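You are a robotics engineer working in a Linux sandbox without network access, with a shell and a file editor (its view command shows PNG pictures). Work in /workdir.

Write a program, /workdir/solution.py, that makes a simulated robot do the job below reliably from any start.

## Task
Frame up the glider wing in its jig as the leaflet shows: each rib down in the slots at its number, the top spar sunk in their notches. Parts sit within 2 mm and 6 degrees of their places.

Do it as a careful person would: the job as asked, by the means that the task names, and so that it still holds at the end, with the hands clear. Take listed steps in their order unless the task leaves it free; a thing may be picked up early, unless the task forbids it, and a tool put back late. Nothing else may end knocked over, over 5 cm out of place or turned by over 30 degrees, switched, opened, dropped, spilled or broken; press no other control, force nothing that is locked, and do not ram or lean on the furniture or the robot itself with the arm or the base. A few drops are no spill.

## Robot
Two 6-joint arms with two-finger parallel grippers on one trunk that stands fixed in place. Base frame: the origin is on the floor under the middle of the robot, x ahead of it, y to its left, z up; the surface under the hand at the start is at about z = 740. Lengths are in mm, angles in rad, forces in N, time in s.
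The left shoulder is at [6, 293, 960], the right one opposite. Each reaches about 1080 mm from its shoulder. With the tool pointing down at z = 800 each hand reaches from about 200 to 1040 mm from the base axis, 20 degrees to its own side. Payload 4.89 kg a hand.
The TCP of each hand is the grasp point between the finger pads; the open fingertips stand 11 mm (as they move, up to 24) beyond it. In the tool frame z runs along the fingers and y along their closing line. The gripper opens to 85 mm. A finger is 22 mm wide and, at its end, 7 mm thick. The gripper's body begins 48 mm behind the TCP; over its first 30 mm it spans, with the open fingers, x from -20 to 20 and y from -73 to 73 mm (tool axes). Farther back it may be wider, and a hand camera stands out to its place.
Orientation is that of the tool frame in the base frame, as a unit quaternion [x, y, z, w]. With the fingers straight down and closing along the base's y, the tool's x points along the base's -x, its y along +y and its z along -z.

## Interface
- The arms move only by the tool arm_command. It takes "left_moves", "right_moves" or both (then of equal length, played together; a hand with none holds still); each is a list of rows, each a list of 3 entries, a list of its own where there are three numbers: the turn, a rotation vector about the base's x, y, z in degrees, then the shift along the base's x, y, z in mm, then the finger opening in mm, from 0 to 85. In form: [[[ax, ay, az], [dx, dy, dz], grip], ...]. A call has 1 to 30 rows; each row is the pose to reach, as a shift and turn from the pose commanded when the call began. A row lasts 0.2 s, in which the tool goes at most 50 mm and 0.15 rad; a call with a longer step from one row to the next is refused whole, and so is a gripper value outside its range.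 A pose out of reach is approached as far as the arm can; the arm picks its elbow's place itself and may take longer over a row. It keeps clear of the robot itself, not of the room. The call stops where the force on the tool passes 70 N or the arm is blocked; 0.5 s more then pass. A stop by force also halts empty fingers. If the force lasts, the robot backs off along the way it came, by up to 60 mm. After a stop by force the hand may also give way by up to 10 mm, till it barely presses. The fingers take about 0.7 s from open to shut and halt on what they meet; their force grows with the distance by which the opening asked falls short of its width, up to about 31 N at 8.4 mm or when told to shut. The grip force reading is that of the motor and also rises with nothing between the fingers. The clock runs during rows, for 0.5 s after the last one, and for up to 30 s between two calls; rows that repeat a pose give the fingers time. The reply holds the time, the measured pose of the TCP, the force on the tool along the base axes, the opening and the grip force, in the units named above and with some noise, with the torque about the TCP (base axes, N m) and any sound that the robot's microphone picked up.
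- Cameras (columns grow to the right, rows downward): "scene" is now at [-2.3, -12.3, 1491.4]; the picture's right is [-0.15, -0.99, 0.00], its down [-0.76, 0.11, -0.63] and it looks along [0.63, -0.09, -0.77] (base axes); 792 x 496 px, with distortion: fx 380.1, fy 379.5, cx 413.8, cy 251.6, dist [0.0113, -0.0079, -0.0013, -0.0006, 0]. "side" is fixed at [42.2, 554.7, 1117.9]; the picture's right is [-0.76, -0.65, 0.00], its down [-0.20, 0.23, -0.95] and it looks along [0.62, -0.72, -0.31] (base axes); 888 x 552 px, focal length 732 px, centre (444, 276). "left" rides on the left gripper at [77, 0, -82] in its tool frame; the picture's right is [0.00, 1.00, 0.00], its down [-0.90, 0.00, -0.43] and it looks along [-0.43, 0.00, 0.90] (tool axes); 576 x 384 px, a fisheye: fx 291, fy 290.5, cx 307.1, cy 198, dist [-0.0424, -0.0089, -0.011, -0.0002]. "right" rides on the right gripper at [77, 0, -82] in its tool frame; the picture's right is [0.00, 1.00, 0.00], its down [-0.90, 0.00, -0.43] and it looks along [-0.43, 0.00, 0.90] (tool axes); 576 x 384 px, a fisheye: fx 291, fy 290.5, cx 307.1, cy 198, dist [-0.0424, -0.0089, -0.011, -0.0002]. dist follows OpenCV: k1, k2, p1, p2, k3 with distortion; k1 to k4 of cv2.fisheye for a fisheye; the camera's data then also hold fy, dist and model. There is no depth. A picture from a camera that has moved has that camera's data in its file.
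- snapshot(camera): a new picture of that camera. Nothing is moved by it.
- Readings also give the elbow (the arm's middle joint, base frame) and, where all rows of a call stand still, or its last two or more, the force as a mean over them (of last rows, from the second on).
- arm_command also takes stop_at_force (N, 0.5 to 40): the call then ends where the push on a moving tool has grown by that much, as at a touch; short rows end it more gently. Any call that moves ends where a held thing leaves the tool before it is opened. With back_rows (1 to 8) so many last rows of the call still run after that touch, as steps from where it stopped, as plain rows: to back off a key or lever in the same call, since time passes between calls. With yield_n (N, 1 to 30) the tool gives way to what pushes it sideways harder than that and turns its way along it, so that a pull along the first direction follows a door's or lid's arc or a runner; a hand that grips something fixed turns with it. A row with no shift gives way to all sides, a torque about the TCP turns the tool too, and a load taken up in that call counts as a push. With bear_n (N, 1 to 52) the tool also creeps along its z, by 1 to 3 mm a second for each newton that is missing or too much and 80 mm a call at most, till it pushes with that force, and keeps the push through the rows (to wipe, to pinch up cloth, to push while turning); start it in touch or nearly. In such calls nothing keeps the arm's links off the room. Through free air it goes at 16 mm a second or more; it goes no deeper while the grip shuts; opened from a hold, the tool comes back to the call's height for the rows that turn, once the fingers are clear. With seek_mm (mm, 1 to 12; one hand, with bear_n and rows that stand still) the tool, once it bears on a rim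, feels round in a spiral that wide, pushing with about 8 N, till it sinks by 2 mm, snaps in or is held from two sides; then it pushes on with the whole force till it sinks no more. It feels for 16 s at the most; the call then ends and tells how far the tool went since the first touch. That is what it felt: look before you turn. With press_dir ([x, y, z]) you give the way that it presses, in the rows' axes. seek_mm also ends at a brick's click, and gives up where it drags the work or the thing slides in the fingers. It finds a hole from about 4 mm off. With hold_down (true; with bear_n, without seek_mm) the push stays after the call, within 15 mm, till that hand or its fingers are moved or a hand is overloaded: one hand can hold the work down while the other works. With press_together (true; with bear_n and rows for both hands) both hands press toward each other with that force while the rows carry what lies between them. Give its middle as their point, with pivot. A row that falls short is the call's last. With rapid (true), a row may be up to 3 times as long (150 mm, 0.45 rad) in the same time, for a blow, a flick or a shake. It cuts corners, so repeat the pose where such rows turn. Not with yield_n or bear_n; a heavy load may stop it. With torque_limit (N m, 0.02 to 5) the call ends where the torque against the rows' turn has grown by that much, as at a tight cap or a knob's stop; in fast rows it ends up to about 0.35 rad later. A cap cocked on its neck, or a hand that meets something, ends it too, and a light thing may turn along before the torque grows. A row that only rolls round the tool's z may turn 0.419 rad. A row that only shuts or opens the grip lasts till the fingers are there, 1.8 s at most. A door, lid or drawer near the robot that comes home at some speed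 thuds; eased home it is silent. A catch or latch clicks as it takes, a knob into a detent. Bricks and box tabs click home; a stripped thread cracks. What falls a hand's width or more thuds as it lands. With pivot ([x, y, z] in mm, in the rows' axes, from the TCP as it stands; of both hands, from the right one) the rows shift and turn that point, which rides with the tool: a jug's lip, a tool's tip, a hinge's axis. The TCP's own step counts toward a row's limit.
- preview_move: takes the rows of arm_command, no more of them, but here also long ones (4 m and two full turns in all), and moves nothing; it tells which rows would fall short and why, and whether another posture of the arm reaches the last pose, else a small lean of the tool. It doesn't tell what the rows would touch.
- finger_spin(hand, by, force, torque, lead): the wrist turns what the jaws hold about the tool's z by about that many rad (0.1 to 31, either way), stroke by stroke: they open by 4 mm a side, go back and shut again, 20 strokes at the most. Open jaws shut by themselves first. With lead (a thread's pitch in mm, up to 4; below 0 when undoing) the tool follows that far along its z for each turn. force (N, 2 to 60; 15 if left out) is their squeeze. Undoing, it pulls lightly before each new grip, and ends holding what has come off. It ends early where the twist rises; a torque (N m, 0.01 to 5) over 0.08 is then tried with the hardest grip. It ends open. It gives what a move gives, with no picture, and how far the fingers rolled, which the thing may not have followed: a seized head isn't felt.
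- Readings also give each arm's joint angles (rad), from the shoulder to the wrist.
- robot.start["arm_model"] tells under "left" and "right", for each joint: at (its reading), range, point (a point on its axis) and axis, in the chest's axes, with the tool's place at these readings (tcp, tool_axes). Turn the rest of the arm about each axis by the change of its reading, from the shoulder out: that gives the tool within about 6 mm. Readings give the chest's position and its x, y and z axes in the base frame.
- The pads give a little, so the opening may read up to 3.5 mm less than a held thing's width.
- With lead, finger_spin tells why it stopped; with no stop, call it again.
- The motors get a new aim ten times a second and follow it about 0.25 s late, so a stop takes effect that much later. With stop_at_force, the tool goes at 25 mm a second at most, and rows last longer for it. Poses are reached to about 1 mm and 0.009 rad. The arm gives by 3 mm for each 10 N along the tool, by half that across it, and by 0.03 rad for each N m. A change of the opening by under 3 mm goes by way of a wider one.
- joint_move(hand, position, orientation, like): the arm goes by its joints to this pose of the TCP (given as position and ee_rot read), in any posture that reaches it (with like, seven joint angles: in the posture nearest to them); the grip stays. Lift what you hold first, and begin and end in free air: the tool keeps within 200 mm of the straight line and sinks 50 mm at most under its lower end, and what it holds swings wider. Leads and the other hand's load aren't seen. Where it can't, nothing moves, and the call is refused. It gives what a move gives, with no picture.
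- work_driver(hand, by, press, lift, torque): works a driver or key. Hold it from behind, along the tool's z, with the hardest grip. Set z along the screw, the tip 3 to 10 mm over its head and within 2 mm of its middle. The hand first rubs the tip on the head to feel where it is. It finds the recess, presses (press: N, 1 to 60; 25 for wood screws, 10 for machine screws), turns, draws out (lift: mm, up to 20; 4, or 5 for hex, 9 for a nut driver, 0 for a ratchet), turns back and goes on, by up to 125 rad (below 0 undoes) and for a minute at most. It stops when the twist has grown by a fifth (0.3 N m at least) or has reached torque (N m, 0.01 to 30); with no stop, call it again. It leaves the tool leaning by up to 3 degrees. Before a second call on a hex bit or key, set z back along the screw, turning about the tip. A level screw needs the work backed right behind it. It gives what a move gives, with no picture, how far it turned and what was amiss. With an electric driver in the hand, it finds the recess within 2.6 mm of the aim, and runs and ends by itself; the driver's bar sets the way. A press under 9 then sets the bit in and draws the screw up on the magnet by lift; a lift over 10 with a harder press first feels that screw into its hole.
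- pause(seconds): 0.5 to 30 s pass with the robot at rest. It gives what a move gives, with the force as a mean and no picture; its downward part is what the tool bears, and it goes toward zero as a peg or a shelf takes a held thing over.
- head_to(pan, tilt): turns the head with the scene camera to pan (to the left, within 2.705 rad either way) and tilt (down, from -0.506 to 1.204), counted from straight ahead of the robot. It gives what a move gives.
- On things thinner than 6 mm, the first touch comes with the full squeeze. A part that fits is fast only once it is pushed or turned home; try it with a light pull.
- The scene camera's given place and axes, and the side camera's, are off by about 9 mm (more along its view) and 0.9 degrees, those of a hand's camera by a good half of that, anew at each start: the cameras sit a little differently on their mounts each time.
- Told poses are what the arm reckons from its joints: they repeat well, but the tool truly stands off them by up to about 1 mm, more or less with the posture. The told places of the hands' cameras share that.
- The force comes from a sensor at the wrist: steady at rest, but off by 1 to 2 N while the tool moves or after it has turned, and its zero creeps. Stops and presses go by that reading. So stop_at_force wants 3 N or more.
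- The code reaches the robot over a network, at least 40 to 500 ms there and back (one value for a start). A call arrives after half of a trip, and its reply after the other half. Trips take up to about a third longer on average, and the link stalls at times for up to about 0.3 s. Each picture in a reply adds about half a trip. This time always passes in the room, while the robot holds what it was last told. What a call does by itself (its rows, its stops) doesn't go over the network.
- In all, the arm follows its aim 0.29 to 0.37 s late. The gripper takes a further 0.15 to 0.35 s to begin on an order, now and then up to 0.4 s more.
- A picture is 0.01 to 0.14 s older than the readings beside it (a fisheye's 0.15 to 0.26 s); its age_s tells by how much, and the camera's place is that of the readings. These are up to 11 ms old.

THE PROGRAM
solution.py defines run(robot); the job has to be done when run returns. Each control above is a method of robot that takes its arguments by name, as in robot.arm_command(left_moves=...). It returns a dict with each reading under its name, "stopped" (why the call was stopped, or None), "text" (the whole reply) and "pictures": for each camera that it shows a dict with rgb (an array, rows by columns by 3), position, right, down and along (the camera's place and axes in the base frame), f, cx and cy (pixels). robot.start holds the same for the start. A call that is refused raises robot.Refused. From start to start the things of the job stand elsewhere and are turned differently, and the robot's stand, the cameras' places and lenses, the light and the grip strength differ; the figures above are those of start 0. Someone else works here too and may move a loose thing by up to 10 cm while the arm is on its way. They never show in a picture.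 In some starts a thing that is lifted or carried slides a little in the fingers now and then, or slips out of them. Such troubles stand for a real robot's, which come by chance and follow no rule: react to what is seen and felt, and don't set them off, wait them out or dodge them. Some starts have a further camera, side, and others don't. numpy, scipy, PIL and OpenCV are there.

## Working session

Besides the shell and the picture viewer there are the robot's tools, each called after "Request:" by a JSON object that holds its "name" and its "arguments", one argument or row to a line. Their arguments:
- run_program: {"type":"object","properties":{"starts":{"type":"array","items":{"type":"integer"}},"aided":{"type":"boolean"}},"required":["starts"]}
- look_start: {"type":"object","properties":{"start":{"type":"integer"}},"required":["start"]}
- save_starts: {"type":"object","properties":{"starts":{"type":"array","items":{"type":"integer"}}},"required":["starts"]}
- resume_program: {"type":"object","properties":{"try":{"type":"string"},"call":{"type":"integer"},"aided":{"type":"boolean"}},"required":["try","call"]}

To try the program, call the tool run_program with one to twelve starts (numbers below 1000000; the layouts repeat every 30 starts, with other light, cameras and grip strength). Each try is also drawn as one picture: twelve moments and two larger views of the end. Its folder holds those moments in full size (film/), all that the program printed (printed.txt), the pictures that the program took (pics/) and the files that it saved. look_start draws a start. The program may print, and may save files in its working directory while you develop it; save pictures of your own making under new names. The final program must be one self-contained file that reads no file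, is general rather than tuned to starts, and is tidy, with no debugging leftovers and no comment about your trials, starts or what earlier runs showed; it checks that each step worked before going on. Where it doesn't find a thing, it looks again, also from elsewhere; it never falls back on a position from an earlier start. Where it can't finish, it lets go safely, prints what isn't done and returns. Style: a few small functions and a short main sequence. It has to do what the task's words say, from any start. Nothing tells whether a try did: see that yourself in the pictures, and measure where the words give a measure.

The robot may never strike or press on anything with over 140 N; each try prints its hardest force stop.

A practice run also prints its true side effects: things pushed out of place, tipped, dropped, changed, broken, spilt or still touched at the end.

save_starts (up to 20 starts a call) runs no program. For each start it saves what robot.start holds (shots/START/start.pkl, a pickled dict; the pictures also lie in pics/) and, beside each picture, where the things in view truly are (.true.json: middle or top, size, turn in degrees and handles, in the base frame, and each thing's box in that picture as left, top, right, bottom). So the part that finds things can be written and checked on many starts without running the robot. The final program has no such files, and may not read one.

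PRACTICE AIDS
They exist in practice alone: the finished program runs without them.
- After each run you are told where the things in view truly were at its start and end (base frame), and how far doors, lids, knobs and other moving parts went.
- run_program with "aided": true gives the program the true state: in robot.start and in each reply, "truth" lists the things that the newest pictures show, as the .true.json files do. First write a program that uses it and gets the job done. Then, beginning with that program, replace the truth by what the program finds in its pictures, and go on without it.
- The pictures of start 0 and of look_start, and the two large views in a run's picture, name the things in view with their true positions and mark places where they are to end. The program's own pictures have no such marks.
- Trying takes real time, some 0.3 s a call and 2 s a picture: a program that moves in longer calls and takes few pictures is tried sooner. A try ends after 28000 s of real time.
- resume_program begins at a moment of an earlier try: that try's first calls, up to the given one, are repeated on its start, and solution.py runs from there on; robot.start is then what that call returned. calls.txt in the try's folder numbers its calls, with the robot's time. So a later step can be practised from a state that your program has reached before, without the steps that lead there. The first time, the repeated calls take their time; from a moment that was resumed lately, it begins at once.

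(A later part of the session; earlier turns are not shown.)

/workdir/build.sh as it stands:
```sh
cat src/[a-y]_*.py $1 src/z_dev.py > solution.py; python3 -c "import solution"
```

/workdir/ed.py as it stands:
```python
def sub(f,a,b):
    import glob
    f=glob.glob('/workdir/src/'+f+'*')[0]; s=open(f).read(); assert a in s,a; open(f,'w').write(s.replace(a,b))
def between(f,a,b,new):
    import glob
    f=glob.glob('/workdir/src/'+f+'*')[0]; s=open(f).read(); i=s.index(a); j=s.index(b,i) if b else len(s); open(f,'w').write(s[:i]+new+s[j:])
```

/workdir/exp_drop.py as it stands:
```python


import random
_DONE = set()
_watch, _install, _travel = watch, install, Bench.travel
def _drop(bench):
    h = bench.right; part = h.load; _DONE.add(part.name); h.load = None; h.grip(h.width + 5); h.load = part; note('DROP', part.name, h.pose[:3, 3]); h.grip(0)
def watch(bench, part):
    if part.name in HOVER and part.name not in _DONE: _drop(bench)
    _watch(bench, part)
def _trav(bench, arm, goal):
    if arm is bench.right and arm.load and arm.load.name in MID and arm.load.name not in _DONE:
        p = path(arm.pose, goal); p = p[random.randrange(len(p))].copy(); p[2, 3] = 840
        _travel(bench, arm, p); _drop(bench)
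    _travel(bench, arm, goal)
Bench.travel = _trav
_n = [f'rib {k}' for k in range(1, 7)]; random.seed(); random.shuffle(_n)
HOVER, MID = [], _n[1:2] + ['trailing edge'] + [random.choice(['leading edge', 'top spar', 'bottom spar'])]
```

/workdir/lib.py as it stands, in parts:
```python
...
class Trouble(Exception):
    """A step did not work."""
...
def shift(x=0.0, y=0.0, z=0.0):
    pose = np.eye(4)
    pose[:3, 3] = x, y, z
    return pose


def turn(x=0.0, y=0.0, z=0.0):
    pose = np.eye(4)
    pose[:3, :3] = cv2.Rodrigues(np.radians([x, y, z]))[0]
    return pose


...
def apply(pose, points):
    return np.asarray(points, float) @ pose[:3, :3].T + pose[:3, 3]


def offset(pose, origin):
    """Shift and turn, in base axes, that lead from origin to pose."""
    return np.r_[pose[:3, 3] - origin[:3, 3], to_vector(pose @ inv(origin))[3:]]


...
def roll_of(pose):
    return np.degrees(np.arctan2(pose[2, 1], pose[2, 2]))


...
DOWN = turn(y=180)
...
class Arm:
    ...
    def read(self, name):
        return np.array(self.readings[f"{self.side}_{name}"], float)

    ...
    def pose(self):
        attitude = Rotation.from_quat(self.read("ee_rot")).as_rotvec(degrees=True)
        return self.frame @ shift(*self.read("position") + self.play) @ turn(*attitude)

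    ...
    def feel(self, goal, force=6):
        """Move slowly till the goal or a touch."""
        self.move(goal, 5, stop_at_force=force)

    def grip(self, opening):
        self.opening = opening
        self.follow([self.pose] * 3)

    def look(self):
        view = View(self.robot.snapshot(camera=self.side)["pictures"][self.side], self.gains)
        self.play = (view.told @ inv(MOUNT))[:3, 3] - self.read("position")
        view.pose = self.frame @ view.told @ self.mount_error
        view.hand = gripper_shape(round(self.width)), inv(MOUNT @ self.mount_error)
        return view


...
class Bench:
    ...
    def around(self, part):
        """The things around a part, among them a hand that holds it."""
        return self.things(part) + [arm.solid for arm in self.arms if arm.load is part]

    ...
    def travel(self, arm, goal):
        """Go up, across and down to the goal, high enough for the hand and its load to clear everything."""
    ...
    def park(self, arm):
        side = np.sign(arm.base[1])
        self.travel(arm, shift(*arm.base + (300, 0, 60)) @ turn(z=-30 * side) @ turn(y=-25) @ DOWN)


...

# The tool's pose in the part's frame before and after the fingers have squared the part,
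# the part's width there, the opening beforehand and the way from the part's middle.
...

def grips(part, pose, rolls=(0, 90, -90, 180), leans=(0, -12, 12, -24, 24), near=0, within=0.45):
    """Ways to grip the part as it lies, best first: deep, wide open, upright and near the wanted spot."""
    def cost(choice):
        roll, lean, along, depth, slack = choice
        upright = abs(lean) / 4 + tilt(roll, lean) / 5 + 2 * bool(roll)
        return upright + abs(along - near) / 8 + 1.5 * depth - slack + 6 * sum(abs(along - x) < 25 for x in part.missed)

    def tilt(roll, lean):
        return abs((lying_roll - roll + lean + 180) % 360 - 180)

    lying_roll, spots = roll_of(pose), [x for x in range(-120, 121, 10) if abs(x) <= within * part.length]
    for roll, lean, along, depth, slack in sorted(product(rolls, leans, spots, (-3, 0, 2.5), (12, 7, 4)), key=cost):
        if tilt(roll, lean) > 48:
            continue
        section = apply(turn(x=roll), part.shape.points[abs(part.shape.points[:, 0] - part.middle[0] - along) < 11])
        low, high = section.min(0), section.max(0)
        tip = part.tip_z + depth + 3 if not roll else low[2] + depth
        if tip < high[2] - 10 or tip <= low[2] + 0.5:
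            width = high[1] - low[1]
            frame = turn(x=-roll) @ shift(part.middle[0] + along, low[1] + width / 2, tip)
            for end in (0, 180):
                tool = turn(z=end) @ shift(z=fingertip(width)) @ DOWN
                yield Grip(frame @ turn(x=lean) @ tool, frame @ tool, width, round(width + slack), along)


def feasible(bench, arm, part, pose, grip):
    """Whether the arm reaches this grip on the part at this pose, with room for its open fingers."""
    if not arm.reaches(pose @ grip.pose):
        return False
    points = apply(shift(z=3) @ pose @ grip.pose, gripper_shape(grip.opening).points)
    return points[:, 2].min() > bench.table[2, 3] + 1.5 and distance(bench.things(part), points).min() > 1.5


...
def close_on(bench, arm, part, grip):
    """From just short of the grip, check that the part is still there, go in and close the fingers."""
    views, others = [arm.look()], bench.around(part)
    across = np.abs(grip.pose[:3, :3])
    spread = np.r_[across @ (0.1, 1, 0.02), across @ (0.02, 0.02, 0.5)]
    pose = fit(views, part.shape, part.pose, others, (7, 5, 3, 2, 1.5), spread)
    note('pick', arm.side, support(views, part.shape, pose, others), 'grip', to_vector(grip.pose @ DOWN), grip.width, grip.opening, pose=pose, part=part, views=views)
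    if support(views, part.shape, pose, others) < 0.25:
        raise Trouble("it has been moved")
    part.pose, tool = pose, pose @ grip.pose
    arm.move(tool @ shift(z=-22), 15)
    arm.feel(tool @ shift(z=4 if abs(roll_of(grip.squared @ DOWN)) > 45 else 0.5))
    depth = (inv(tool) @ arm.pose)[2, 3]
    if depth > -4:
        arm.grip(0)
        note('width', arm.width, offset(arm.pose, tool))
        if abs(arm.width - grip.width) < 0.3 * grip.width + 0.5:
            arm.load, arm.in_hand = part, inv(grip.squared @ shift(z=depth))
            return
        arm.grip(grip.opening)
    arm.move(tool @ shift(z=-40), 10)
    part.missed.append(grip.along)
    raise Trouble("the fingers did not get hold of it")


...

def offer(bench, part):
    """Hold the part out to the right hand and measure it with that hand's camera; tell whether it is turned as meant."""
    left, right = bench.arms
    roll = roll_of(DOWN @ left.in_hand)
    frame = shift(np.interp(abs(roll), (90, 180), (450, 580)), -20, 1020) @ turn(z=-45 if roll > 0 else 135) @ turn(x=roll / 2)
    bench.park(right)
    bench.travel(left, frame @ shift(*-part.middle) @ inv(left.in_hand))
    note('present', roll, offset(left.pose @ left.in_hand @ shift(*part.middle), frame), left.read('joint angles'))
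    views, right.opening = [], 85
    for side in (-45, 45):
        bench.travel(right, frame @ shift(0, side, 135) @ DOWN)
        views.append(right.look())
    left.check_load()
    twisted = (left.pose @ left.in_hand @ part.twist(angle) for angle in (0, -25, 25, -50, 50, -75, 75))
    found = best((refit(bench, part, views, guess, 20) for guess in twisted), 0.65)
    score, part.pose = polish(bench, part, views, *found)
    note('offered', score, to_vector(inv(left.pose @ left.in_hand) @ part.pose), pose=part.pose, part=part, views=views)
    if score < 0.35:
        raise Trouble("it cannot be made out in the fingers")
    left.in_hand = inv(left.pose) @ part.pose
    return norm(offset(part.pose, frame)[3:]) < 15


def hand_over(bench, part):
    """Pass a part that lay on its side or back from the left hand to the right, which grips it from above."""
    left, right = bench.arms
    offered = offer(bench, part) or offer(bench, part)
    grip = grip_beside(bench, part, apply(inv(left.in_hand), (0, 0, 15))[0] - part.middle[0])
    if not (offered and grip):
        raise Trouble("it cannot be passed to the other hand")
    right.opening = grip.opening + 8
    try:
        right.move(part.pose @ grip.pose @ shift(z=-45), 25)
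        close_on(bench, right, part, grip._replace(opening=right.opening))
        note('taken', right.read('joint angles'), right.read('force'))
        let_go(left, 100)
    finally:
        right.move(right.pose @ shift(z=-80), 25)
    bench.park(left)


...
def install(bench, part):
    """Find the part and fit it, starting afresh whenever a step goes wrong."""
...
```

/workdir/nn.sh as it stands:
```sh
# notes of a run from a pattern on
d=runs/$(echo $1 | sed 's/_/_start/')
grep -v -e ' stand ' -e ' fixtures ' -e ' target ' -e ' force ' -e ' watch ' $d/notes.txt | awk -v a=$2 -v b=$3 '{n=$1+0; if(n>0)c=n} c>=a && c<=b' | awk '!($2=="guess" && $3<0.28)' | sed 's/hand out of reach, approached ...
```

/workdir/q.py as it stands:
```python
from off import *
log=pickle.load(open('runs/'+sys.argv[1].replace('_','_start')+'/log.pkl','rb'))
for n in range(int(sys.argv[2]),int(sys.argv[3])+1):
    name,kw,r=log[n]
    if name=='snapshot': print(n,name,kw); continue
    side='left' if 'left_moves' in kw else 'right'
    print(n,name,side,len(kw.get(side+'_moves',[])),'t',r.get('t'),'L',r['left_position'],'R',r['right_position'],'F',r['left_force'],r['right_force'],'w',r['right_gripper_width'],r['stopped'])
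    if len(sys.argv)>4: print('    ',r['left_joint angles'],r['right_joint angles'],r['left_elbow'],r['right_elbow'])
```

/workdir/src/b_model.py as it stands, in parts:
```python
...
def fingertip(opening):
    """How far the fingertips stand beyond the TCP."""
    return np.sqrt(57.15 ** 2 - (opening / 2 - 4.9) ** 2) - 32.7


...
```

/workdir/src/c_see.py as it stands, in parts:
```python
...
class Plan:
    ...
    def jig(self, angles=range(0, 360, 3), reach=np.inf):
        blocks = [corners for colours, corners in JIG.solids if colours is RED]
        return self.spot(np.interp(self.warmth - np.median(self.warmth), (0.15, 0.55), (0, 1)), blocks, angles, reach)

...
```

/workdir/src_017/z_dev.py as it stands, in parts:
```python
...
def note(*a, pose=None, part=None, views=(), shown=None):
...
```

```bash
cd /workdir && python3 - <<'E'
from ed import *
between('f_','def offer(','    views, right.opening','''ASIDE = shift(550, -330, 1050) @ DOWN  # from here the right hand can lean far over without the arm folding up


def offer(bench, part):
    """Hold the part out to the right hand and measure it with that hand's camera; tell whether it is turned as meant."""
    left, right = bench.arms
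    roll = roll_of(DOWN @ left.in_hand)
    spot = [np.interp(abs(roll), (90, 180), span) for span in ((450, 510), (-20, 230), (1020, 1090))]
    frame = shift(*spot) @ turn(z=-45 if roll > 0 else 135) @ turn(x=roll / 2)
    bench.travel(left, frame @ shift(*-part.middle) @ inv(left.in_hand))
    note('present', roll, offset(left.pose @ left.in_hand @ shift(*part.middle), frame), left.read('joint angles'))
    bench.travel(right, ASIDE)
''')
sub('f_','''    offered = offer(bench, part) or offer(bench, part)
''','''    offered = offer(bench, part)
    if not offered:
        bench.travel(right, ASIDE)
        offered = offer(bench, part)
''')
between('f_','# The tool\'s pose in','def grips','''# The tool's pose in the part's frame before and after the fingers have squared the part, the part's width there,
# the opening beforehand, the way from the part's middle and how much deeper the fingers may feel their way.
Grip = namedtuple("Grip", "pose squared width opening along spare")


''')
between('f_','        if tip < high[2] - 10','def feasible','''        width = high[1] - low[1]
        frame = shift(part.middle[0] + along, low[1] + width / 2, tip)
        uncovered = min(tip - low[2], -apply(inv(frame @ turn(x=lean)), section)[:, 2].min())
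        if tip < high[2] - 10 or uncovered < 1:
            for end in (0, 180):
                tool = turn(z=end) @ shift(z=fingertip(width)) @ DOWN
                leaning, squared = (turn(x=-roll) @ frame @ turn(x=angle) @ tool for angle in (lean, 0))
                yield Grip(leaning, squared, width, round(width + slack), along, 4 if roll else min(depth + 3.5, 3))


''')
sub('f_','arm.feel(tool @ shift(z=4 if abs(roll_of(grip.squared @ DOWN)) > 45 else 0.5))','arm.feel(tool @ shift(z=grip.spare))')
sub('f_','''    views, others = [arm.look()], bench.around(part)
''','''    if norm(offset(arm.pose @ shift(z=45), part.pose @ grip.pose)) > 10:
        part.missed.append(grip.along)
        raise Trouble(f"the {arm.side} hand does not get there")
    views, others = [arm.look()], bench.around(part)
''')
E
sh build.sh; sed -n 108,112p runs/019_start120/calls.txt | cut -c1-120;  sed -n 148,153p runs/019_start120/calls.txt | cut -c1-120; grep -e DROP -e 'confirm trail' -e 'offered' runs/019_start{93,94}/notes.txt | cut -c1-150
```

```text
108 303.8 s arm_command
109 306.1 s arm_command
110 310.7 s arm_command
111 311.1 s snapshot
112 314.1 s arm_command
148 414.5 s arm_command
149 416.8 s arm_command
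150 419.0 s arm_command
151 423.4 s arm_command
152 428.4 s arm_command
153 428.9 s snapshot
runs/019_start93/notes.txt:53 DROP leading edge [618.8 94.2 840.2]
runs/019_start93/notes.txt:134 confirm trailing edge 0.74 @[625.5 206.5 757.6] h-0 r1 err[-0.5 0.5 1.6] y10 t0
runs/019_start93/notes.txt:142 DROP trailing edge [648.8 47.0 840.3]
runs/019_start93/notes.txt:159 confirm trailing edge 0.70 @[646.4 43.9 768.3] h-59 r1 err[-0.6 0.9 1.3] y-48 t3
runs/019_start93/notes.txt:273 DROP rib 4 [585.3 -292.1 840.0]
runs/019_start93/notes.txt:368 offered 0.62 [-0.4 1.0 -0.1 0.1 0.5 -0.0] @[450.3 -20.9 1019.5] h135 r-45 err[0.3 0.1 0.5] y45 t44
runs/019_start94/notes.txt:53 DROP leading edge [556.3 -90.3 840.0]
runs/019_start94/notes.txt:128 confirm trailing edge 0.75 @[626.0 205.4 757.2] h-0 r1 err[-0.0 -0.6 1.2] y10 t0
runs/019_start94/notes.txt:136 DROP trailing edge [642.8 92.3 840.1]
runs/019_start94/notes.txt:153 confirm trailing edge 0.65 @[644.0 113.2 761.7] h-28 r2 err[0.0 -0.8 1.7] y-18 t4
runs/019_start94/notes.txt:255 DROP rib 3 [698.2 -329.2 839.9]
```

Request:
{"name": "resume_program", "arguments": {
  "try": "019_start120",
  "call": 151,
  "aided": true
}}

```text
start 120: the program ran to its end; ended at 1693 s after 632 calls; force stops 0; side effects: none; picture: runs/020_start120/film.png
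truly, at the start (base frame, mm): leading edge strip middle [561.0, -84.0, 759.0], turned 173.0 degrees; spruce spar middle [626.0, 143.0, 755.0], turned 0.0 degrees; spruce spar middle [626.0, 171.0, 755.0], turned 0.0 degrees; trailing edge strip middle [626.0, 206.0, 756.0], turned 10.0 degrees; wing rib middle [642.0, -352.0, 755.0], turned 0.0 degrees; wing rib middle [546.0, -352.0, 755.0], turned 0.0 degrees; wing rib middle [706.0, -352.0, 755.0], turned 0.0 degrees; wing rib middle [578.0, -352.0, 755.0], turned 0.0 degrees; wing rib middle [674.0, -352.0, 755.0], turned 0.0 degrees; wing rib middle [610.0, -352.0, 755.0], turned 0.0 degrees; wing leaflet middle [884.0, -116.0, 873.0], turned -96.0 degrees; green receiver card middle [656.0, 324.0, 766.0], turned -90.0 degrees
truly, at the end (base frame, mm): leading edge strip middle [557.0, -90.0, 767.0], turned -90.0 degrees; spruce spar middle [594.0, -90.0, 769.0], turned -90.0 degrees; spruce spar middle [594.0, -89.0, 763.0], turned -90.0 degrees; trailing edge strip middle [485.0, -21.0, 741.0], turned -100.0 degrees; wing rib middle [642.0, -352.0, 755.0], turned 0.0 degrees; wing rib middle [546.0, -352.0, 755.0], turned 0.0 degrees; wing rib middle [706.0, -352.0, 755.0], turned 0.0 degrees; wing rib middle [578.0, -352.0, 755.0], turned 0.0 degrees; wing rib middle [674.0, -352.0, 755.0], turned 0.0 degrees; wing rib middle [610.0, -352.0, 755.0], turned 0.0 degrees; timer antenna middle [501.0, 485.0, 776.0], turned 90.0 degrees; timer battery middle [556.0, 395.0, 752.0], turned -86.0 degrees; thumb nut middle [501.0, 575.0, 746.0], turned 90.0 degrees; yellow receiver card middle [656.0, 426.0, 766.0], turned -90.0 degrees; blue receiver card middle [656.0, 392.0, 766.0], turned -90.0 degrees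; red receiver card middle [656.0, 358.0, 766.0], turned -90.0 degrees
Stopped: the bottom spar could not be fitted. Not in place: bottom spar, trailing edge, rib 1, rib 2, rib 3, rib 4, rib 5, rib 6, top spar.
cpu 242 calls 633 pics 333
```

```bash
cd /workdir && cat > exp_resume.py <<'E'


def build(bench):
    for p in bench.parts[:2]: p.pose = bench.jig @ p.home
    if bench.parts[-1].pose is not None and bench.parts[-1].pose[1, 3] < bench.jig[1, 3] + 20: bench.parts[-1].pose = None
    install(bench, bench.parts[2])
E
sh build.sh exp_resume.py
```

```text
(no output)
```

Request:
{"name": "resume_program", "arguments": {
  "try": "019_start120",
  "call": 151,
  "aided": true
}}

```text
start 120: the program ran to its end; ended at 826 s after 135 calls; force stops 0; side effects: none; picture: runs/021_start120/film.png
truly, at the start (base frame, mm): leading edge strip middle [561.0, -84.0, 759.0], turned 173.0 degrees; spruce spar middle [626.0, 143.0, 755.0], turned 0.0 degrees; spruce spar middle [626.0, 171.0, 755.0], turned 0.0 degrees; trailing edge strip middle [626.0, 206.0, 756.0], turned 10.0 degrees; wing rib middle [642.0, -352.0, 755.0], turned 0.0 degrees; wing rib middle [546.0, -352.0, 755.0], turned 0.0 degrees; wing rib middle [706.0, -352.0, 755.0], turned 0.0 degrees; wing rib middle [578.0, -352.0, 755.0], turned 0.0 degrees; wing rib middle [674.0, -352.0, 755.0], turned 0.0 degrees; wing rib middle [610.0, -352.0, 755.0], turned 0.0 degrees; wing leaflet middle [884.0, -116.0, 873.0], turned -96.0 degrees; green receiver card middle [656.0, 324.0, 766.0], turned -90.0 degrees
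truly, at the end (base frame, mm): leading edge strip middle [557.0, -90.0, 767.0], turned -90.0 degrees; spruce spar middle [626.0, 143.0, 755.0], turned 0.0 degrees; spruce spar middle [594.0, -89.0, 763.0], turned -90.0 degrees; trailing edge strip middle [670.0, -90.0, 764.0], turned -90.0 degrees; wing rib middle [642.0, -352.0, 755.0], turned 0.0 degrees; wing rib middle [546.0, -352.0, 755.0], turned 0.0 degrees; wing rib middle [706.0, -352.0, 755.0], turned 0.0 degrees; wing rib middle [578.0, -352.0, 755.0], turned 0.0 degrees; wing rib middle [674.0, -352.0, 755.0], turned 0.0 degrees; wing rib middle [610.0, -352.0, 755.0], turned 0.0 degrees; timer antenna middle [501.0, 485.0, 776.0], turned 90.0 degrees; timer battery middle [556.0, 395.0, 752.0], turned -86.0 degrees; thumb nut middle [501.0, 575.0, 746.0], turned 90.0 degrees; yellow receiver card middle [656.0, 426.0, 766.0], turned -90.0 degrees; blue receiver card middle [656.0, 392.0, 766.0], turned -90.0 degrees; red receiver card middle [656.0, 358.0, 766.0], turned -90.0 degrees
trailing edge: it slipped out of the fingers
cpu 132 calls 136 pics 53
```

```bash
cd /workdir && sh nn.sh 021_120 41 400 | cut -c1-200
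```

```text
41 rack 
[[0.41 0.16 0.12 0.81 0.12 0.2 ]
 [0.64 0.14 0.1  0.41 0.12 0.45]
 [0.31 0.47 0.14 0.35 0.14 0.7 ]
 [0.35 0.68 0.2  0.23 0.49 0.66]
 [0.27 0.32 0.32 0.22 0.75 0.28]
 [0.23 0.3  0.62 0.23 0.35 0.28]]
41 rib 1 0.81 @[641.7 -352.5 756.2] h90 r-0 err[-0.3 -0.5 1.2] y0 t0
41 rib 2 0.64 @[545.6 -352.7 756.0] h90 r0 err[-0.4 -0.7 1.0] y0 t0
41 rib 3 0.70 @[705.7 -352.2 756.4] h90 r-0 err[-0.3 -0.2 1.4] y0 t0
41 rib 4 0.68 @[577.6 -352.7 756.1] h90 r-0 err[-0.4 -0.7 1.1] y0 t0
41 rib 5 0.75 @[673.7 -352.5 756.2] h90 r-0 err[-0.3 -0.5 1.2] y0 t0
41 rib 6 0.62 @[609.7 -352.5 756.1] h90 r-0 err[-0.3 -0.5 1.1] y0 t0
45 confirm trailing edge 0.83 @[484.4 -21.7 742.1] h-90 r-166 err[-0.6 -0.7 1.1] y-100 t165
48 pick left 0.73 grip [-30.0 -5.1 -18.8 168.0 -0.0 -0.0] 19.78 32 @[484.8 -21.7 742.6] h-90 r-166 err[-0.2 -0.7 1.6] y-100 t165
  [50] stopped in row 7 (left hand): touch
51 width 20.00 [0.1 0.2 0.4 -0.2 0.3 0.1]
53 present 180.00 [0.2 0.0 -0.0 0.2 -0.1 -0.1] [-0.2 0.6 0.0 1.3 0.3 1.0 -1.6]
58 offered 0.75 [-2.2 -0.1 1.9 12.9 -0.2 0.4] @[507.1 230.2 1089.1] h-45 r103 err[-0.9 0.2 1.1] y-48 t104
60 pick right 0.67 grip [10.0 -0.0 23.2 0.0 -0.0 0.0] 19.78 40 @[507.1 230.1 1089.5] h-45 r103 err[-0.9 0.1 1.5] y-48 t104
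63 width 19.50 [1.6 1.5 0.2 0.0 -0.2 -0.2]
63 taken [0.8 0.8 0.0 1.7 4.3 1.6 1.6] [-0.4 -0.3 0.4]
  [68] stopped in row 21 (right hand): the held thing left the tool; the commanded pose is now the measured one
>> trailing edge: it slipped out of the fingers
80 guess 0.58 @[645.4 -41.4 766.4] h101 r-0 err[-0.6 -3.4 5.4] y-89 t165
85 confirm trailing edge 0.62 @[645.9 -38.8 762.3] h-79 r-166 err[-0.1 -0.8 1.3] y-89 t165
88 pick left 0.67 grip [-50.0 -5.1 -13.3 168.0 -0.0 -0.0] 19.78 32 @[646.0 -38.9 762.5] h-79 r-166 err[0.0 -0.9 1.5] y-89 t165
91 width 20.30 [-0.4 -0.3 -3.1 -0.1 0.3 0.2]
93 present 180.00 [-0.4 -1.0 1.1 -0.3 0.0 -0.1] [-0.3 0.5 0.0 1.4 0.4 1.1 -1.6]
98 offered 0.72 [-1.8 0.0 2.4 12.8 0.0 0.2] @[506.7 228.9 1090.1] h-45 r103 err[-0.3 -0.1 0.1] y-47 t102
100 pick right 0.63 grip [0.0 -0.0 20.2 0.0 -0.0 0.0] 19.78 40 @[506.7 228.8 1090.3] h-45 r103 err[-0.3 -0.2 0.3] y-47 t102
103 width 19.50 [0.2 0.5 -0.3 0.2 0.2 0.3]
103 taken [0.8 0.8 0.0 1.7 4.3 1.6 1.6] [-0.6 -0.1 0.9]
133 seated 0.67 [-0.0 -0.0 -0.0 0.1 -0.1 0.2] [0.0 0.4 0.3] @[669.0 -90.5 765.1] h-100 r0 err[-1.0 -0.5 1.1] y-90 t0
  [135] right : row 22 (row 22: the arm would meet the other arm; short by 5.0 mm and 0.017 rad)
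>> cpu 132 calls 136 pics 53
```

```bash
cd /workdir && grep -h -e "would meet" -e "at its end" -e "out of reach" runs/01[789]_*/notes.txt | sed 's/.*(row [0-9]*: //; s/; short.*//' | sort | uniq -c; grep  -e "other arm" runs/01[789]_*/notes.txt | cut -c1-200; python3 q.py 021_120 134 135 1; python3 q.py 021_120 63 68 1
```

```text
      3 the arm is stretched
      4 the arm would meet the other arm
     41 the arm would meet the robot's body
runs/017_start27/notes.txt:  [881] right hand out of reach, approached as far as the arm can: row 21 (row 21: the arm would meet the other arm; short by 3.0 mm and 0.017 rad)
runs/019_start120/notes.txt:  [24] left hand out of reach, approached as far as the arm can: row 15 (row 15: the arm would meet the other arm; short by 4.0 mm and 0.0 rad)
runs/019_start135/notes.txt:  [24] left hand out of reach, approached as far as the arm can: row 15 (row 15: the arm would meet the other arm; short by 4.0 mm and 0.0 rad)
runs/019_start135/notes.txt:  [162] left hand out of reach, approached as far as the arm can: row 13 (row 13: the arm would meet the other arm; short by 29.0 mm and 0.07 rad)
134 arm_command left 16 t 819.8 L [358.0, 419.8, 1017.6] R [669.5, -92.1, 816.3] F [-0.9, -0.2, -0.3] [-0.3, 0.5, 0.2] w 27.5 None
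     [-0.918, -0.867, 0.0, 2.45, 1.642, 1.133, -1.428] [0.297, 0.67, 0.0, 1.543, 2.218, 1.566, 2.044] [-131.9, 158.1, 1235.0] [310.0, -336.2, 1293.1]
135 arm_command right 25 t 825.4 L [357.9, 419.8, 1017.6] R [361.8, -419.1, 1017.8] F [-1.0, -0.2, -0.2] [-1.7, -0.8, 0.9] w 27.5 None
     [-0.918, -0.869, 0.0, 2.45, 1.642, 1.133, -1.428] [-0.883, -0.848, 0.0, 2.449, 1.684, 1.145, -1.368] [-131.9, 157.9, 1233.9] [-136.9, -168.9, 1240.9]
63 arm_command right 3 t 629.9 L [503.4, 268.0, 1088.4] R [502.8, 208.0, 1083.5] F [0.9, 0.0, -0.6] [-0.4, -0.3, 0.4] w 19.5 None
     [-0.251, 0.569, 0.0, 1.335, 0.34, 1.037, -1.571] [0.784, 0.829, 0.0, 1.682, 4.316, 1.578, 1.56] [284.0, 470.0, 1318.0] [276.9, -194.1, 1247.1]
64 arm_command left 3 t 632.0 L [503.4, 268.0, 1088.4] R [502.8, 208.1, 1083.4] F [0.9, 0.0, -0.2] [-0.1, 0.0, -0.3] w 19.5 None
     [-0.251, 0.569, 0.0, 1.335, 0.34, 1.037, -1.571] [0.784, 0.829, 0.0, 1.682, 4.316, 1.578, 1.56] [284.0, 470.0, 1318.0] [276.9, -194.1, 1247.1]
65 arm_command left 6 t 634.4 L [573.7, 339.1, 1089.0] R [502.8, 208.1, 1083.5] F [1.0, -0.3, -0.4] [-0.1, -0.6, -0.3] w 19.5 None
     [-0.326, 0.761, 0.0, 1.011, 0.206, 1.112, -1.573] [0.784, 0.829, 0.0, 1.681, 4.316, 1.578, 1.56] [340.0, 507.1, 1268.1] [276.9, -194.1, 1247.1]
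66 arm_command right 5 t 636.5 L [573.7, 339.0, 1089.0] R [447.2, 154.2, 1065.5] F [0.8, 0.0, -0.2] [0.6, -0.5, -0.3] w 19.5 None
     [-0.326, 0.759, 0.0, 1.011, 0.206, 1.112, -1.573] [0.785, 0.771, 0.0, 1.92, 4.494, 1.58, 1.559] [340.0, 507.1, 1268.1] [264.1, -206.0, 1265.1]
67 arm_command left 20 t 641.6 L [358.2, 420.0, 1017.8] R [447.7, 154.1, 1065.3] F [-1.3, -0.3, -0.5] [0.0, -0.6, -0.3] w 19.5 None
     [-0.918, -0.862, 0.0, 2.447, 1.641, 1.131, -1.433] [0.785, 0.771, 0.0, 1.918, 4.494, 1.578, 1.559] [-129.9, 159.0, 1237.0] [264.9, -206.0, 1264.7]
68 arm_command right 26 t 646.9 L [358.4, 420.3, 1017.7] R [636.4, -66.7, 871.5] F [-0.8, 0.0, -1.3] [2.5, 5.4, -0.2] w 0.0 stopped in row 21 (right hand): the held thing left the tool; the commanded pose is now the measured one
     [-0.918, -0.862, 0.0, 2.447, 1.641, 1.131, -1.433] [0.307, 0.496, 0.0, 1.772, 2.501, 1.452, 1.925] [-130.1, 158.9, 1235.8] [251.1, -352.1, 1333.9]
```

```bash
cd /workdir && python3 - <<'E'
from ed import *
sub('e_','(300, 0, 60)','(335, 0, 60)')
E
sed -i 's/p\[2, 3\] = 840$/p[2, 3] = 840; p[0, 3] -= random.choice([0, 0, 170]) * (not arm.load.is_rib)/' exp_drop.py; sh build.sh exp_drop.py
```

```text
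(no output)
```

Request:
{"name": "run_program", "arguments": {
  "starts": [99,119,120,131,135,136,138,139],
  "aided": true
}}

```text
start 99: the program ran to its end; ended at 560 s after 186 calls; force stops 0; side effects: none; picture: runs/022_start99/film.png
truly, at the start (base frame, mm): leading edge strip middle [626.0, 109.0, 759.0], turned 0.0 degrees; spruce spar middle [626.0, 143.0, 755.0], turned 0.0 degrees; spruce spar middle [626.0, 171.0, 755.0], turned 0.0 degrees; trailing edge strip middle [626.0, 206.0, 756.0], turned 10.0 degrees; wing rib middle [642.0, -352.0, 755.0], turned 0.0 degrees; wing rib middle [546.0, -352.0, 755.0], turned 0.0 degrees; wing rib middle [706.0, -352.0, 755.0], turned 0.0 degrees; wing rib middle [578.0, -352.0, 755.0], turned 0.0 degrees; wing rib middle [674.0, -352.0, 755.0], turned 0.0 degrees; wing rib middle [610.0, -352.0, 755.0], turned 0.0 degrees; wing leaflet middle [833.0, -184.0, 873.0], turned -89.0 degrees; green receiver card middle [656.0, 324.0, 766.0], turned -90.0 degrees; red receiver card middle [656.0, 358.0, 766.0], turned -90.0 degrees
truly, at the end (base frame, mm): leading edge strip middle [557.0, -90.0, 767.0], turned -90.0 degrees; spruce spar middle [626.0, 143.0, 755.0], turned 0.0 degrees; spruce spar middle [594.0, -90.0, 763.0], turned -90.0 degrees; trailing edge strip middle [668.0, -103.0, 769.0], turned -93.0 degrees; wing rib middle [642.0, -352.0, 755.0], turned 0.0 degrees; wing rib middle [546.0, -352.0, 755.0], turned 0.0 degrees; wing rib middle [706.0, -352.0, 755.0], turned 0.0 degrees; wing rib middle [578.0, -352.0, 755.0], turned 0.0 degrees; wing rib middle [674.0, -352.0, 755.0], turned 0.0 degrees; wing rib middle [610.0, -352.0, 755.0], turned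 0.0 degrees; timer antenna middle [501.0, 485.0, 776.0], turned 90.0 degrees; timer battery middle [556.0, 395.0, 752.0], turned -86.0 degrees; thumb nut middle [501.0, 575.0, 746.0], turned 90.0 degrees; yellow receiver card middle [656.0, 426.0, 766.0], turned -90.0 degrees; blue receiver card middle [656.0, 392.0, 766.0], turned -90.0 degrees; red receiver card middle [656.0, 358.0, 766.0], turned -90.0 degrees
leading edge: it slipped out of the fingers
trailing edge: it slipped out of the fingers
trailing edge: it is not to be seen
Stopped: the trailing edge could not be fitted. Not in place: trailing edge, rib 1, rib 2, rib 3, rib 4, rib 5, rib 6, top spar.
cpu 322 calls 187 pics 76

start 119: the program ran to its end; ended at 1055 s after 495 calls; force stops 0; side effects: none; picture: runs/022_start119/film.png
truly, at the start (base frame, mm): leading edge strip middle [770.0, -103.0, 747.0], turned -88.0 degrees; spruce spar middle [644.0, 106.0, 751.0], turned 15.0 degrees; spruce spar middle [625.0, 169.0, 755.0], turned -2.0 degrees; trailing edge strip middle [626.0, 206.0, 756.0], turned 10.0 degrees; wing rib middle [642.0, -352.0, 755.0], turned 0.0 degrees; wing rib middle [546.0, -352.0, 755.0], turned 0.0 degrees; wing rib middle [706.0, -352.0, 755.0], turned 0.0 degrees; wing rib middle [578.0, -352.0, 755.0], turned 0.0 degrees; wing rib middle [674.0, -352.0, 755.0], turned 0.0 degrees; wing rib middle [610.0, -352.0, 755.0], turned 0.0 degrees; green receiver card middle [656.0, 324.0, 766.0], turned -90.0 degrees; red receiver card middle [656.0, 358.0, 766.0], turned -90.0 degrees; wing leaflet middle [917.0, -65.0, 873.0], turned -91.0 degrees
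truly, at the end (base frame, mm): leading edge strip middle [556.0, -89.0, 767.0], turned -90.0 degrees; spruce spar middle [595.0, -90.0, 778.0], turned -90.0 degrees; spruce spar middle [594.0, -90.0, 763.0], turned -90.0 degrees; trailing edge strip middle [670.0, -89.0, 764.0], turned -90.0 degrees; wing rib middle [623.0, 36.0, 771.0], turned -90.0 degrees; wing rib middle [619.0, -14.0, 771.0], turned -90.0 degrees; wing rib middle [614.0, -64.0, 771.0], turned -90.0 degrees; wing rib middle [610.0, -114.0, 771.0], turned -90.0 degrees; wing rib middle [606.0, -164.0, 771.0], turned -90.0 degrees; wing rib middle [601.0, -214.0, 771.0], turned -90.0 degrees; timer antenna middle [501.0, 485.0, 776.0], turned 90.0 degrees; timer battery middle [556.0, 395.0, 752.0], turned -86.0 degrees; thumb nut middle [501.0, 575.0, 746.0], turned 90.0 degrees; yellow receiver card middle [656.0, 426.0, 766.0], turned -90.0 degrees; blue receiver card middle [656.0, 392.0, 766.0], turned -90.0 degrees; red receiver card middle [656.0, 358.0, 766.0], turned -90.0 degrees
bottom spar: it slipped out of the fingers
trailing edge: it slipped out of the fingers
rib 3: it slipped out of the fingers
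rib 5: it slipped out of the fingers
rib 6: it slipped out of the fingers
rib 6: the left arm was stopped on its way
cpu 313 calls 496 pics 206

start 120: the program ran to its end; ended at 809 s after 244 calls; force stops 0; side effects: none; picture: runs/022_start120/film.png
truly, at the start (base frame, mm): leading edge strip middle [561.0, -84.0, 759.0], turned 173.0 degrees; spruce spar middle [626.0, 143.0, 755.0], turned 0.0 degrees; spruce spar middle [626.0, 171.0, 755.0], turned 0.0 degrees; trailing edge strip middle [626.0, 206.0, 756.0], turned 10.0 degrees; wing rib middle [642.0, -352.0, 755.0], turned 0.0 degrees; wing rib middle [546.0, -352.0, 755.0], turned 0.0 degrees; wing rib middle [706.0, -352.0, 755.0], turned 0.0 degrees; wing rib middle [578.0, -352.0, 755.0], turned 0.0 degrees; wing rib middle [674.0, -352.0, 755.0], turned 0.0 degrees; wing rib middle [610.0, -352.0, 755.0], turned 0.0 degrees; wing leaflet middle [884.0, -116.0, 873.0], turned -96.0 degrees; green receiver card middle [656.0, 324.0, 766.0], turned -90.0 degrees
truly, at the end (base frame, mm): leading edge strip middle [556.0, -90.0, 767.0], turned -90.0 degrees; spruce spar middle [626.0, 143.0, 755.0], turned 0.0 degrees; spruce spar middle [594.0, -89.0, 763.0], turned -90.0 degrees; trailing edge strip middle [509.0, -17.0, 741.0], turned -100.0 degrees; wing rib middle [642.0, -352.0, 755.0], turned 0.0 degrees; wing rib middle [546.0, -352.0, 755.0], turned 0.0 degrees; wing rib middle [706.0, -352.0, 755.0], turned 0.0 degrees; wing rib middle [578.0, -352.0, 755.0], turned 0.0 degrees; wing rib middle [674.0, -352.0, 755.0], turned 0.0 degrees; wing rib middle [610.0, -352.0, 755.0], turned 0.0 degrees; timer antenna middle [501.0, 485.0, 776.0], turned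 90.0 degrees; timer battery middle [556.0, 395.0, 752.0], turned -86.0 degrees; thumb nut middle [501.0, 575.0, 746.0], turned 90.0 degrees; yellow receiver card middle [656.0, 426.0, 766.0], turned -90.0 degrees; blue receiver card middle [656.0, 392.0, 766.0], turned -90.0 degrees; red receiver card middle [656.0, 358.0, 766.0], turned -90.0 degrees
leading edge: it slipped out of the fingers
trailing edge: it slipped out of the fingers
trailing edge: it cannot be made out in the fingers
trailing edge: neither hand can grip it where it lies
trailing edge: neither hand can grip it where it lies
trailing edge: neither hand can grip it where it lies
trailing edge: neither hand can grip it where it lies
trailing edge: neither hand can grip it where it lies
trailing edge: neither hand can grip it where it lies
trailing edge: neither hand can grip it where it lies
trailing edge: neither hand can grip it where it lies
Stopped: the trailing edge could not be fitted. Not in place: trailing edge, rib 1, rib 2, rib 3, rib 4, rib 5, rib 6, top spar.
cpu 280 calls 245 pics 100

start 131: the program ran to its end; ended at 1156 s after 433 calls; force stops 0; side effects: none; picture: runs/022_start131/film.png
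truly, at the start (base frame, mm): leading edge strip middle [626.0, 59.0, 759.0], turned 0.0 degrees; spruce spar middle [626.0, 93.0, 755.0], turned 0.0 degrees; spruce spar middle [627.0, 124.0, 755.0], turned 1.0 degrees; trailing edge strip middle [626.0, 156.0, 756.0], turned 10.0 degrees; wing rib middle [642.0, -402.0, 755.0], turned 0.0 degrees; wing rib middle [546.0, -402.0, 755.0], turned 0.0 degrees; wing rib middle [706.0, -402.0, 755.0], turned 0.0 degrees; wing rib middle [578.0, -402.0, 755.0], turned 0.0 degrees; wing rib middle [674.0, -402.0, 755.0], turned 0.0 degrees; wing rib middle [610.0, -402.0, 755.0], turned 0.0 degrees; green receiver card middle [656.0, 274.0, 766.0], turned -90.0 degrees; red receiver card middle [656.0, 308.0, 766.0], turned -90.0 degrees; blue receiver card middle [656.0, 342.0, 766.0], turned -90.0 degrees; timer battery middle [556.0, 345.0, 752.0], turned -86.0 degrees; yellow receiver card middle [656.0, 376.0, 766.0], turned -90.0 degrees
truly, at the end (base frame, mm): leading edge strip middle [556.0, -140.0, 767.0], turned -90.0 degrees; spruce spar middle [594.0, -140.0, 763.0], turned -90.0 degrees; spruce spar middle [627.0, 124.0, 755.0], turned 1.0 degrees; trailing edge strip middle [670.0, -140.0, 764.0], turned -90.0 degrees; wing rib middle [622.0, -15.0, 771.0], turned -90.0 degrees; wing rib middle [618.0, -65.0, 771.0], turned -90.0 degrees; wing rib middle [667.0, -328.0, 753.0], turned -116.0 degrees; wing rib middle [578.0, -402.0, 755.0], turned 0.0 degrees; wing rib middle [674.0, -410.0, 755.0], turned 0.0 degrees; wing rib middle [610.0, -402.0, 755.0], turned 0.0 degrees; timer antenna middle [501.0, 435.0, 776.0], turned 90.0 degrees; thumb nut middle [501.0, 525.0, 746.0], turned 90.0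 degrees; timer battery middle [556.0, 345.0, 752.0], turned -86.0 degrees; yellow receiver card middle [656.0, 376.0, 766.0], turned -90.0 degrees; lap timer base middle [616.0, 530.0, 779.0], turned -90.0 degrees; blue receiver card middle [656.0, 342.0, 766.0], turned -90.0 degrees
trailing edge: it slipped out of the fingers
trailing edge: the fingers did not get hold of it
trailing edge: the fingers did not get hold of it
trailing edge: the fingers did not get hold of it
trailing edge: the fingers did not get hold of it
trailing edge: the fingers did not get hold of it
rib 3: it slipped out of the fingers
rib 3: the fingers did not get hold of it
rib 3: the fingers did not get hold of it
rib 3: the fingers did not get hold of it
rib 3: the fingers did not get hold of it
rib 3: the fingers did not get hold of it
rib 3: the fingers did not get hold of it
rib 3: the fingers did not get hold of it
rib 3: the fingers did not get hold of it
rib 3: the fingers did not get hold of it
Stopped: the rib 3 could not be fitted. Not in place: rib 3, rib 4, rib 5, rib 6, top spar.
cpu 237 calls 434 pics 150

start 135: the program ran to its end; ended at 1427 s after 572 calls; force stops 0; side effects: none; picture: runs/022_start135/film.png
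truly, at the start (base frame, mm): leading edge strip middle [626.0, 109.0, 759.0], turned 0.0 degrees; spruce spar middle [626.0, 143.0, 755.0], turned 0.0 degrees; spruce spar middle [626.0, 171.0, 755.0], turned 0.0 degrees; trailing edge strip middle [626.0, 206.0, 756.0], turned 10.0 degrees; wing rib middle [642.0, -352.0, 755.0], turned 0.0 degrees; wing rib middle [546.0, -352.0, 755.0], turned 0.0 degrees; wing rib middle [706.0, -352.0, 755.0], turned 0.0 degrees; wing rib middle [578.0, -352.0, 755.0], turned 0.0 degrees; wing rib middle [674.0, -352.0, 755.0], turned 0.0 degrees; wing rib middle [610.0, -352.0, 755.0], turned 0.0 degrees; green receiver card middle [656.0, 324.0, 766.0], turned -90.0 degrees; red receiver card middle [656.0, 358.0, 766.0], turned -90.0 degrees; blue receiver card middle [656.0, 392.0, 766.0], turned -90.0 degrees; timer battery middle [556.0, 395.0, 752.0], turned -86.0 degrees; wing leaflet middle [844.0, -207.0, 873.0], turned -84.0 degrees; yellow receiver card middle [656.0, 426.0, 766.0], turned -90.0 degrees
truly, at the end (base frame, mm): leading edge strip middle [556.0, -90.0, 767.0], turned -90.0 degrees; spruce spar middle [594.0, -89.0, 778.0], turned -90.0 degrees; spruce spar middle [594.0, -89.0, 763.0], turned -90.0 degrees; trailing edge strip middle [670.0, -90.0, 764.0], turned -90.0 degrees; wing rib middle [622.0, 35.0, 771.0], turned -90.0 degrees; wing rib middle [618.0, -15.0, 771.0], turned -90.0 degrees; wing rib middle [614.0, -65.0, 771.0], turned -90.0 degrees; wing rib middle [609.0, -115.0, 771.0], turned -90.0 degrees; wing rib middle [605.0, -165.0, 771.0], turned -90.0 degrees; wing rib middle [601.0, -215.0, 771.0], turned -90.0 degrees; timer antenna middle [501.0, 485.0, 776.0], turned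 90.0 degrees; timer battery middle [556.0, 395.0, 752.0], turned -86.0 degrees; thumb nut middle [501.0, 575.0, 746.0], turned 90.0 degrees; yellow receiver card middle [656.0, 426.0, 766.0], turned -90.0 degrees; blue receiver card middle [656.0, 392.0, 766.0], turned -90.0 degrees; red receiver card middle [656.0, 358.0, 766.0], turned -90.0 degrees
bottom spar: it slipped out of the fingers
bottom spar: it slipped out of the fingers
trailing edge: it slipped out of the fingers
rib 1: it slipped out of the fingers
rib 1: it slipped out of the fingers
rib 1: the fingers did not get hold of it
rib 1: it slipped out of the fingers
rib 1: the left arm was stopped on its way
rib 3: it slipped out of the fingers
cpu 336 calls 573 pics 228

start 136: the program ran to its end; ended at 807 s after 252 calls; force stops 0; side effects: none; picture: runs/022_start136/film.png
truly, at the start (base frame, mm): leading edge strip middle [547.0, 62.0, 759.0], turned -172.0 degrees; spruce spar middle [647.0, 129.0, 755.0], turned 1.0 degrees; spruce spar middle [626.0, 171.0, 755.0], turned 0.0 degrees; trailing edge strip middle [626.0, 206.0, 756.0], turned 10.0 degrees; wing rib middle [642.0, -352.0, 755.0], turned 0.0 degrees; wing rib middle [546.0, -352.0, 755.0], turned 0.0 degrees; wing rib middle [706.0, -352.0, 755.0], turned 0.0 degrees; wing rib middle [578.0, -352.0, 755.0], turned 0.0 degrees; wing rib middle [674.0, -352.0, 755.0], turned 0.0 degrees; wing rib middle [610.0, -352.0, 755.0], turned 0.0 degrees; green receiver card middle [656.0, 324.0, 766.0], turned -90.0 degrees; red receiver card middle [656.0, 358.0, 766.0], turned -90.0 degrees; blue receiver card middle [656.0, 392.0, 766.0], turned -90.0 degrees; timer battery middle [556.0, 395.0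, 752.0], turned -86.0 degrees; yellow receiver card middle [656.0, 426.0, 766.0], turned -90.0 degrees; timer antenna middle [501.0, 485.0, 776.0], turned 90.0 degrees
truly, at the end (base frame, mm): leading edge strip middle [557.0, -90.0, 767.0], turned -90.0 degrees; spruce spar middle [647.0, 129.0, 755.0], turned 1.0 degrees; spruce spar middle [594.0, -89.0, 763.0], turned -90.0 degrees; trailing edge strip middle [652.0, -25.0, 770.0], turned -67.0 degrees; wing rib middle [642.0, -352.0, 755.0], turned 0.0 degrees; wing rib middle [546.0, -352.0, 755.0], turned 0.0 degrees; wing rib middle [706.0, -352.0, 755.0], turned 0.0 degrees; wing rib middle [578.0, -352.0, 755.0], turned 0.0 degrees; wing rib middle [674.0, -352.0, 755.0], turned 0.0 degrees; wing rib middle [610.0, -352.0, 755.0], turned 0.0 degrees; timer antenna middle [501.0, 485.0, 776.0], turned 90.0 degrees; timer battery middle [556.0, 395.0, 752.0], turned -86.0 degrees; thumb nut middle [501.0, 575.0, 746.0], turned 90.0 degrees; yellow receiver card middle [656.0, 426.0, 766.0], turned -90.0 degrees; blue receiver card middle [656.0, 392.0, 766.0], turned -90.0 degrees; red receiver card middle [656.0, 358.0, 766.0], turned -90.0 degrees
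trailing edge: it slipped out of the fingers
trailing edge: neither hand can grip it where it lies
trailing edge: it is not to be seen
Stopped: the trailing edge could not be fitted. Not in place: trailing edge, rib 1, rib 2, rib 3, rib 4, rib 5, rib 6, top spar.
cpu 318 calls 253 pics 114

start 138: the program ran to its end; ended at 988 s after 457 calls; force stops 0; side effects: none; picture: runs/022_start138/film.png
truly, at the start (base frame, mm): leading edge strip middle [626.0, 109.0, 759.0], turned 0.0 degrees; spruce spar middle [626.0, 143.0, 755.0], turned 0.0 degrees; spruce spar middle [626.0, 171.0, 755.0], turned 0.0 degrees; trailing edge strip middle [626.0, 206.0, 756.0], turned 10.0 degrees; wing rib middle [642.0, -352.0, 755.0], turned 0.0 degrees; wing rib middle [546.0, -352.0, 755.0], turned 0.0 degrees; wing rib middle [706.0, -352.0, 755.0], turned 0.0 degrees; wing rib middle [578.0, -352.0, 755.0], turned 0.0 degrees; wing rib middle [674.0, -352.0, 755.0], turned 0.0 degrees; wing rib middle [610.0, -352.0, 755.0], turned 0.0 degrees; green receiver card middle [656.0, 324.0, 766.0], turned -90.0 degrees; red receiver card middle [656.0, 358.0, 766.0], turned -90.0 degrees; blue receiver card middle [656.0, 392.0, 766.0], turned -90.0 degrees; wing leaflet middle [882.0, -138.0, 873.0], turned -93.0 degrees; timer battery middle [556.0, 395.0, 752.0], turned -86.0 degrees; yellow receiver card middle [656.0, 426.0, 766.0], turned -90.0 degrees
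truly, at the end (base frame, mm): leading edge strip middle [556.0, -90.0, 767.0], turned -90.0 degrees; spruce spar middle [594.0, -91.0, 778.0], turned -90.0 degrees; spruce spar middle [594.0, -90.0, 763.0], turned -90.0 degrees; trailing edge strip middle [670.0, -90.0, 764.0], turned -90.0 degrees; wing rib middle [623.0, 35.0, 771.0], turned -90.0 degrees; wing rib middle [619.0, -15.0, 771.0], turned -90.0 degrees; wing rib middle [614.0, -65.0, 771.0], turned -90.0 degrees; wing rib middle [610.0, -115.0, 771.0], turned -90.0 degrees; wing rib middle [605.0, -165.0, 771.0], turned -90.0 degrees; wing rib middle [601.0, -215.0, 771.0], turned -90.0 degrees; timer antenna middle [501.0, 485.0, 776.0], turned 90.0 degrees; timer battery middle [556.0, 395.0, 752.0], turned -86.0 degrees; thumb nut middle [501.0, 575.0, 746.0], turned 90.0 degrees; yellow receiver card middle [656.0, 426.0, 766.0], turned -90.0 degrees; blue receiver card middle [656.0, 392.0, 766.0], turned -90.0 degrees; red receiver card middle [656.0, 358.0, 766.0], turned -90.0 degrees
leading edge: it slipped out of the fingers
trailing edge: it slipped out of the fingers
rib 3: it slipped out of the fingers
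cpu 291 calls 458 pics 205

start 139: the program ran to its end; ended at 856 s after 409 calls; force stops 0; side effects: none; picture: runs/022_start139/film.png
truly, at the start (base frame, mm): leading edge strip middle [626.0, 109.0, 759.0], turned 0.0 degrees; spruce spar middle [626.0, 143.0, 755.0], turned 0.0 degrees; spruce spar middle [626.0, 171.0, 755.0], turned 0.0 degrees; trailing edge strip middle [626.0, 206.0, 756.0], turned 10.0 degrees; wing rib middle [642.0, -352.0, 755.0], turned 0.0 degrees; wing rib middle [546.0, -352.0, 755.0], turned 0.0 degrees; wing rib middle [706.0, -352.0, 755.0], turned 0.0 degrees; wing rib middle [578.0, -352.0, 755.0], turned 0.0 degrees; wing rib middle [674.0, -352.0, 755.0], turned 0.0 degrees; wing rib middle [610.0, -352.0, 755.0], turned 0.0 degrees; green receiver card middle [656.0, 324.0, 766.0], turned -90.0 degrees; red receiver card middle [656.0, 358.0, 766.0], turned -90.0 degrees; blue receiver card middle [656.0, 392.0, 766.0], turned -90.0 degrees; timer battery middle [556.0, 395.0, 752.0], turned -86.0 degrees; yellow receiver card middle [656.0, 426.0, 766.0], turned -90.0 degrees; wing leaflet middle [877.0, -144.0, 873.0], turned -88.0 degrees
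truly, at the end (base frame, mm): leading edge strip middle [556.0, -90.0, 767.0], turned -90.0 degrees; spruce spar middle [594.0, -90.0, 778.0], turned -90.0 degrees; spruce spar middle [594.0, -90.0, 763.0], turned 90.0 degrees; trailing edge strip middle [670.0, -90.0, 764.0], turned -90.0 degrees; wing rib middle [623.0, 35.0, 771.0], turned -90.0 degrees; wing rib middle [619.0, -15.0, 771.0], turned -90.0 degrees; wing rib middle [614.0, -65.0, 771.0], turned -90.0 degrees; wing rib middle [610.0, -115.0, 771.0], turned -90.0 degrees; wing rib middle [605.0, -165.0, 771.0], turned -90.0 degrees; wing rib middle [601.0, -215.0, 771.0], turned -90.0 degrees; timer antenna middle [501.0, 485.0, 776.0], turned 90.0 degrees; timer battery middle [556.0, 395.0, 752.0], turned -86.0 degrees; thumb nut middle [501.0, 575.0, 746.0], turned 90.0 degrees; yellow receiver card middle [656.0, 426.0, 766.0], turned -90.0 degrees; blue receiver card middle [656.0, 392.0, 766.0], turned -90.0 degrees; red receiver card middle [656.0, 358.0, 766.0], turned -90.0 degrees
bottom spar: it slipped out of the fingers
trailing edge: it slipped out of the fingers
rib 1: it slipped out of the fingers
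cpu 215 calls 410 pics 182
```

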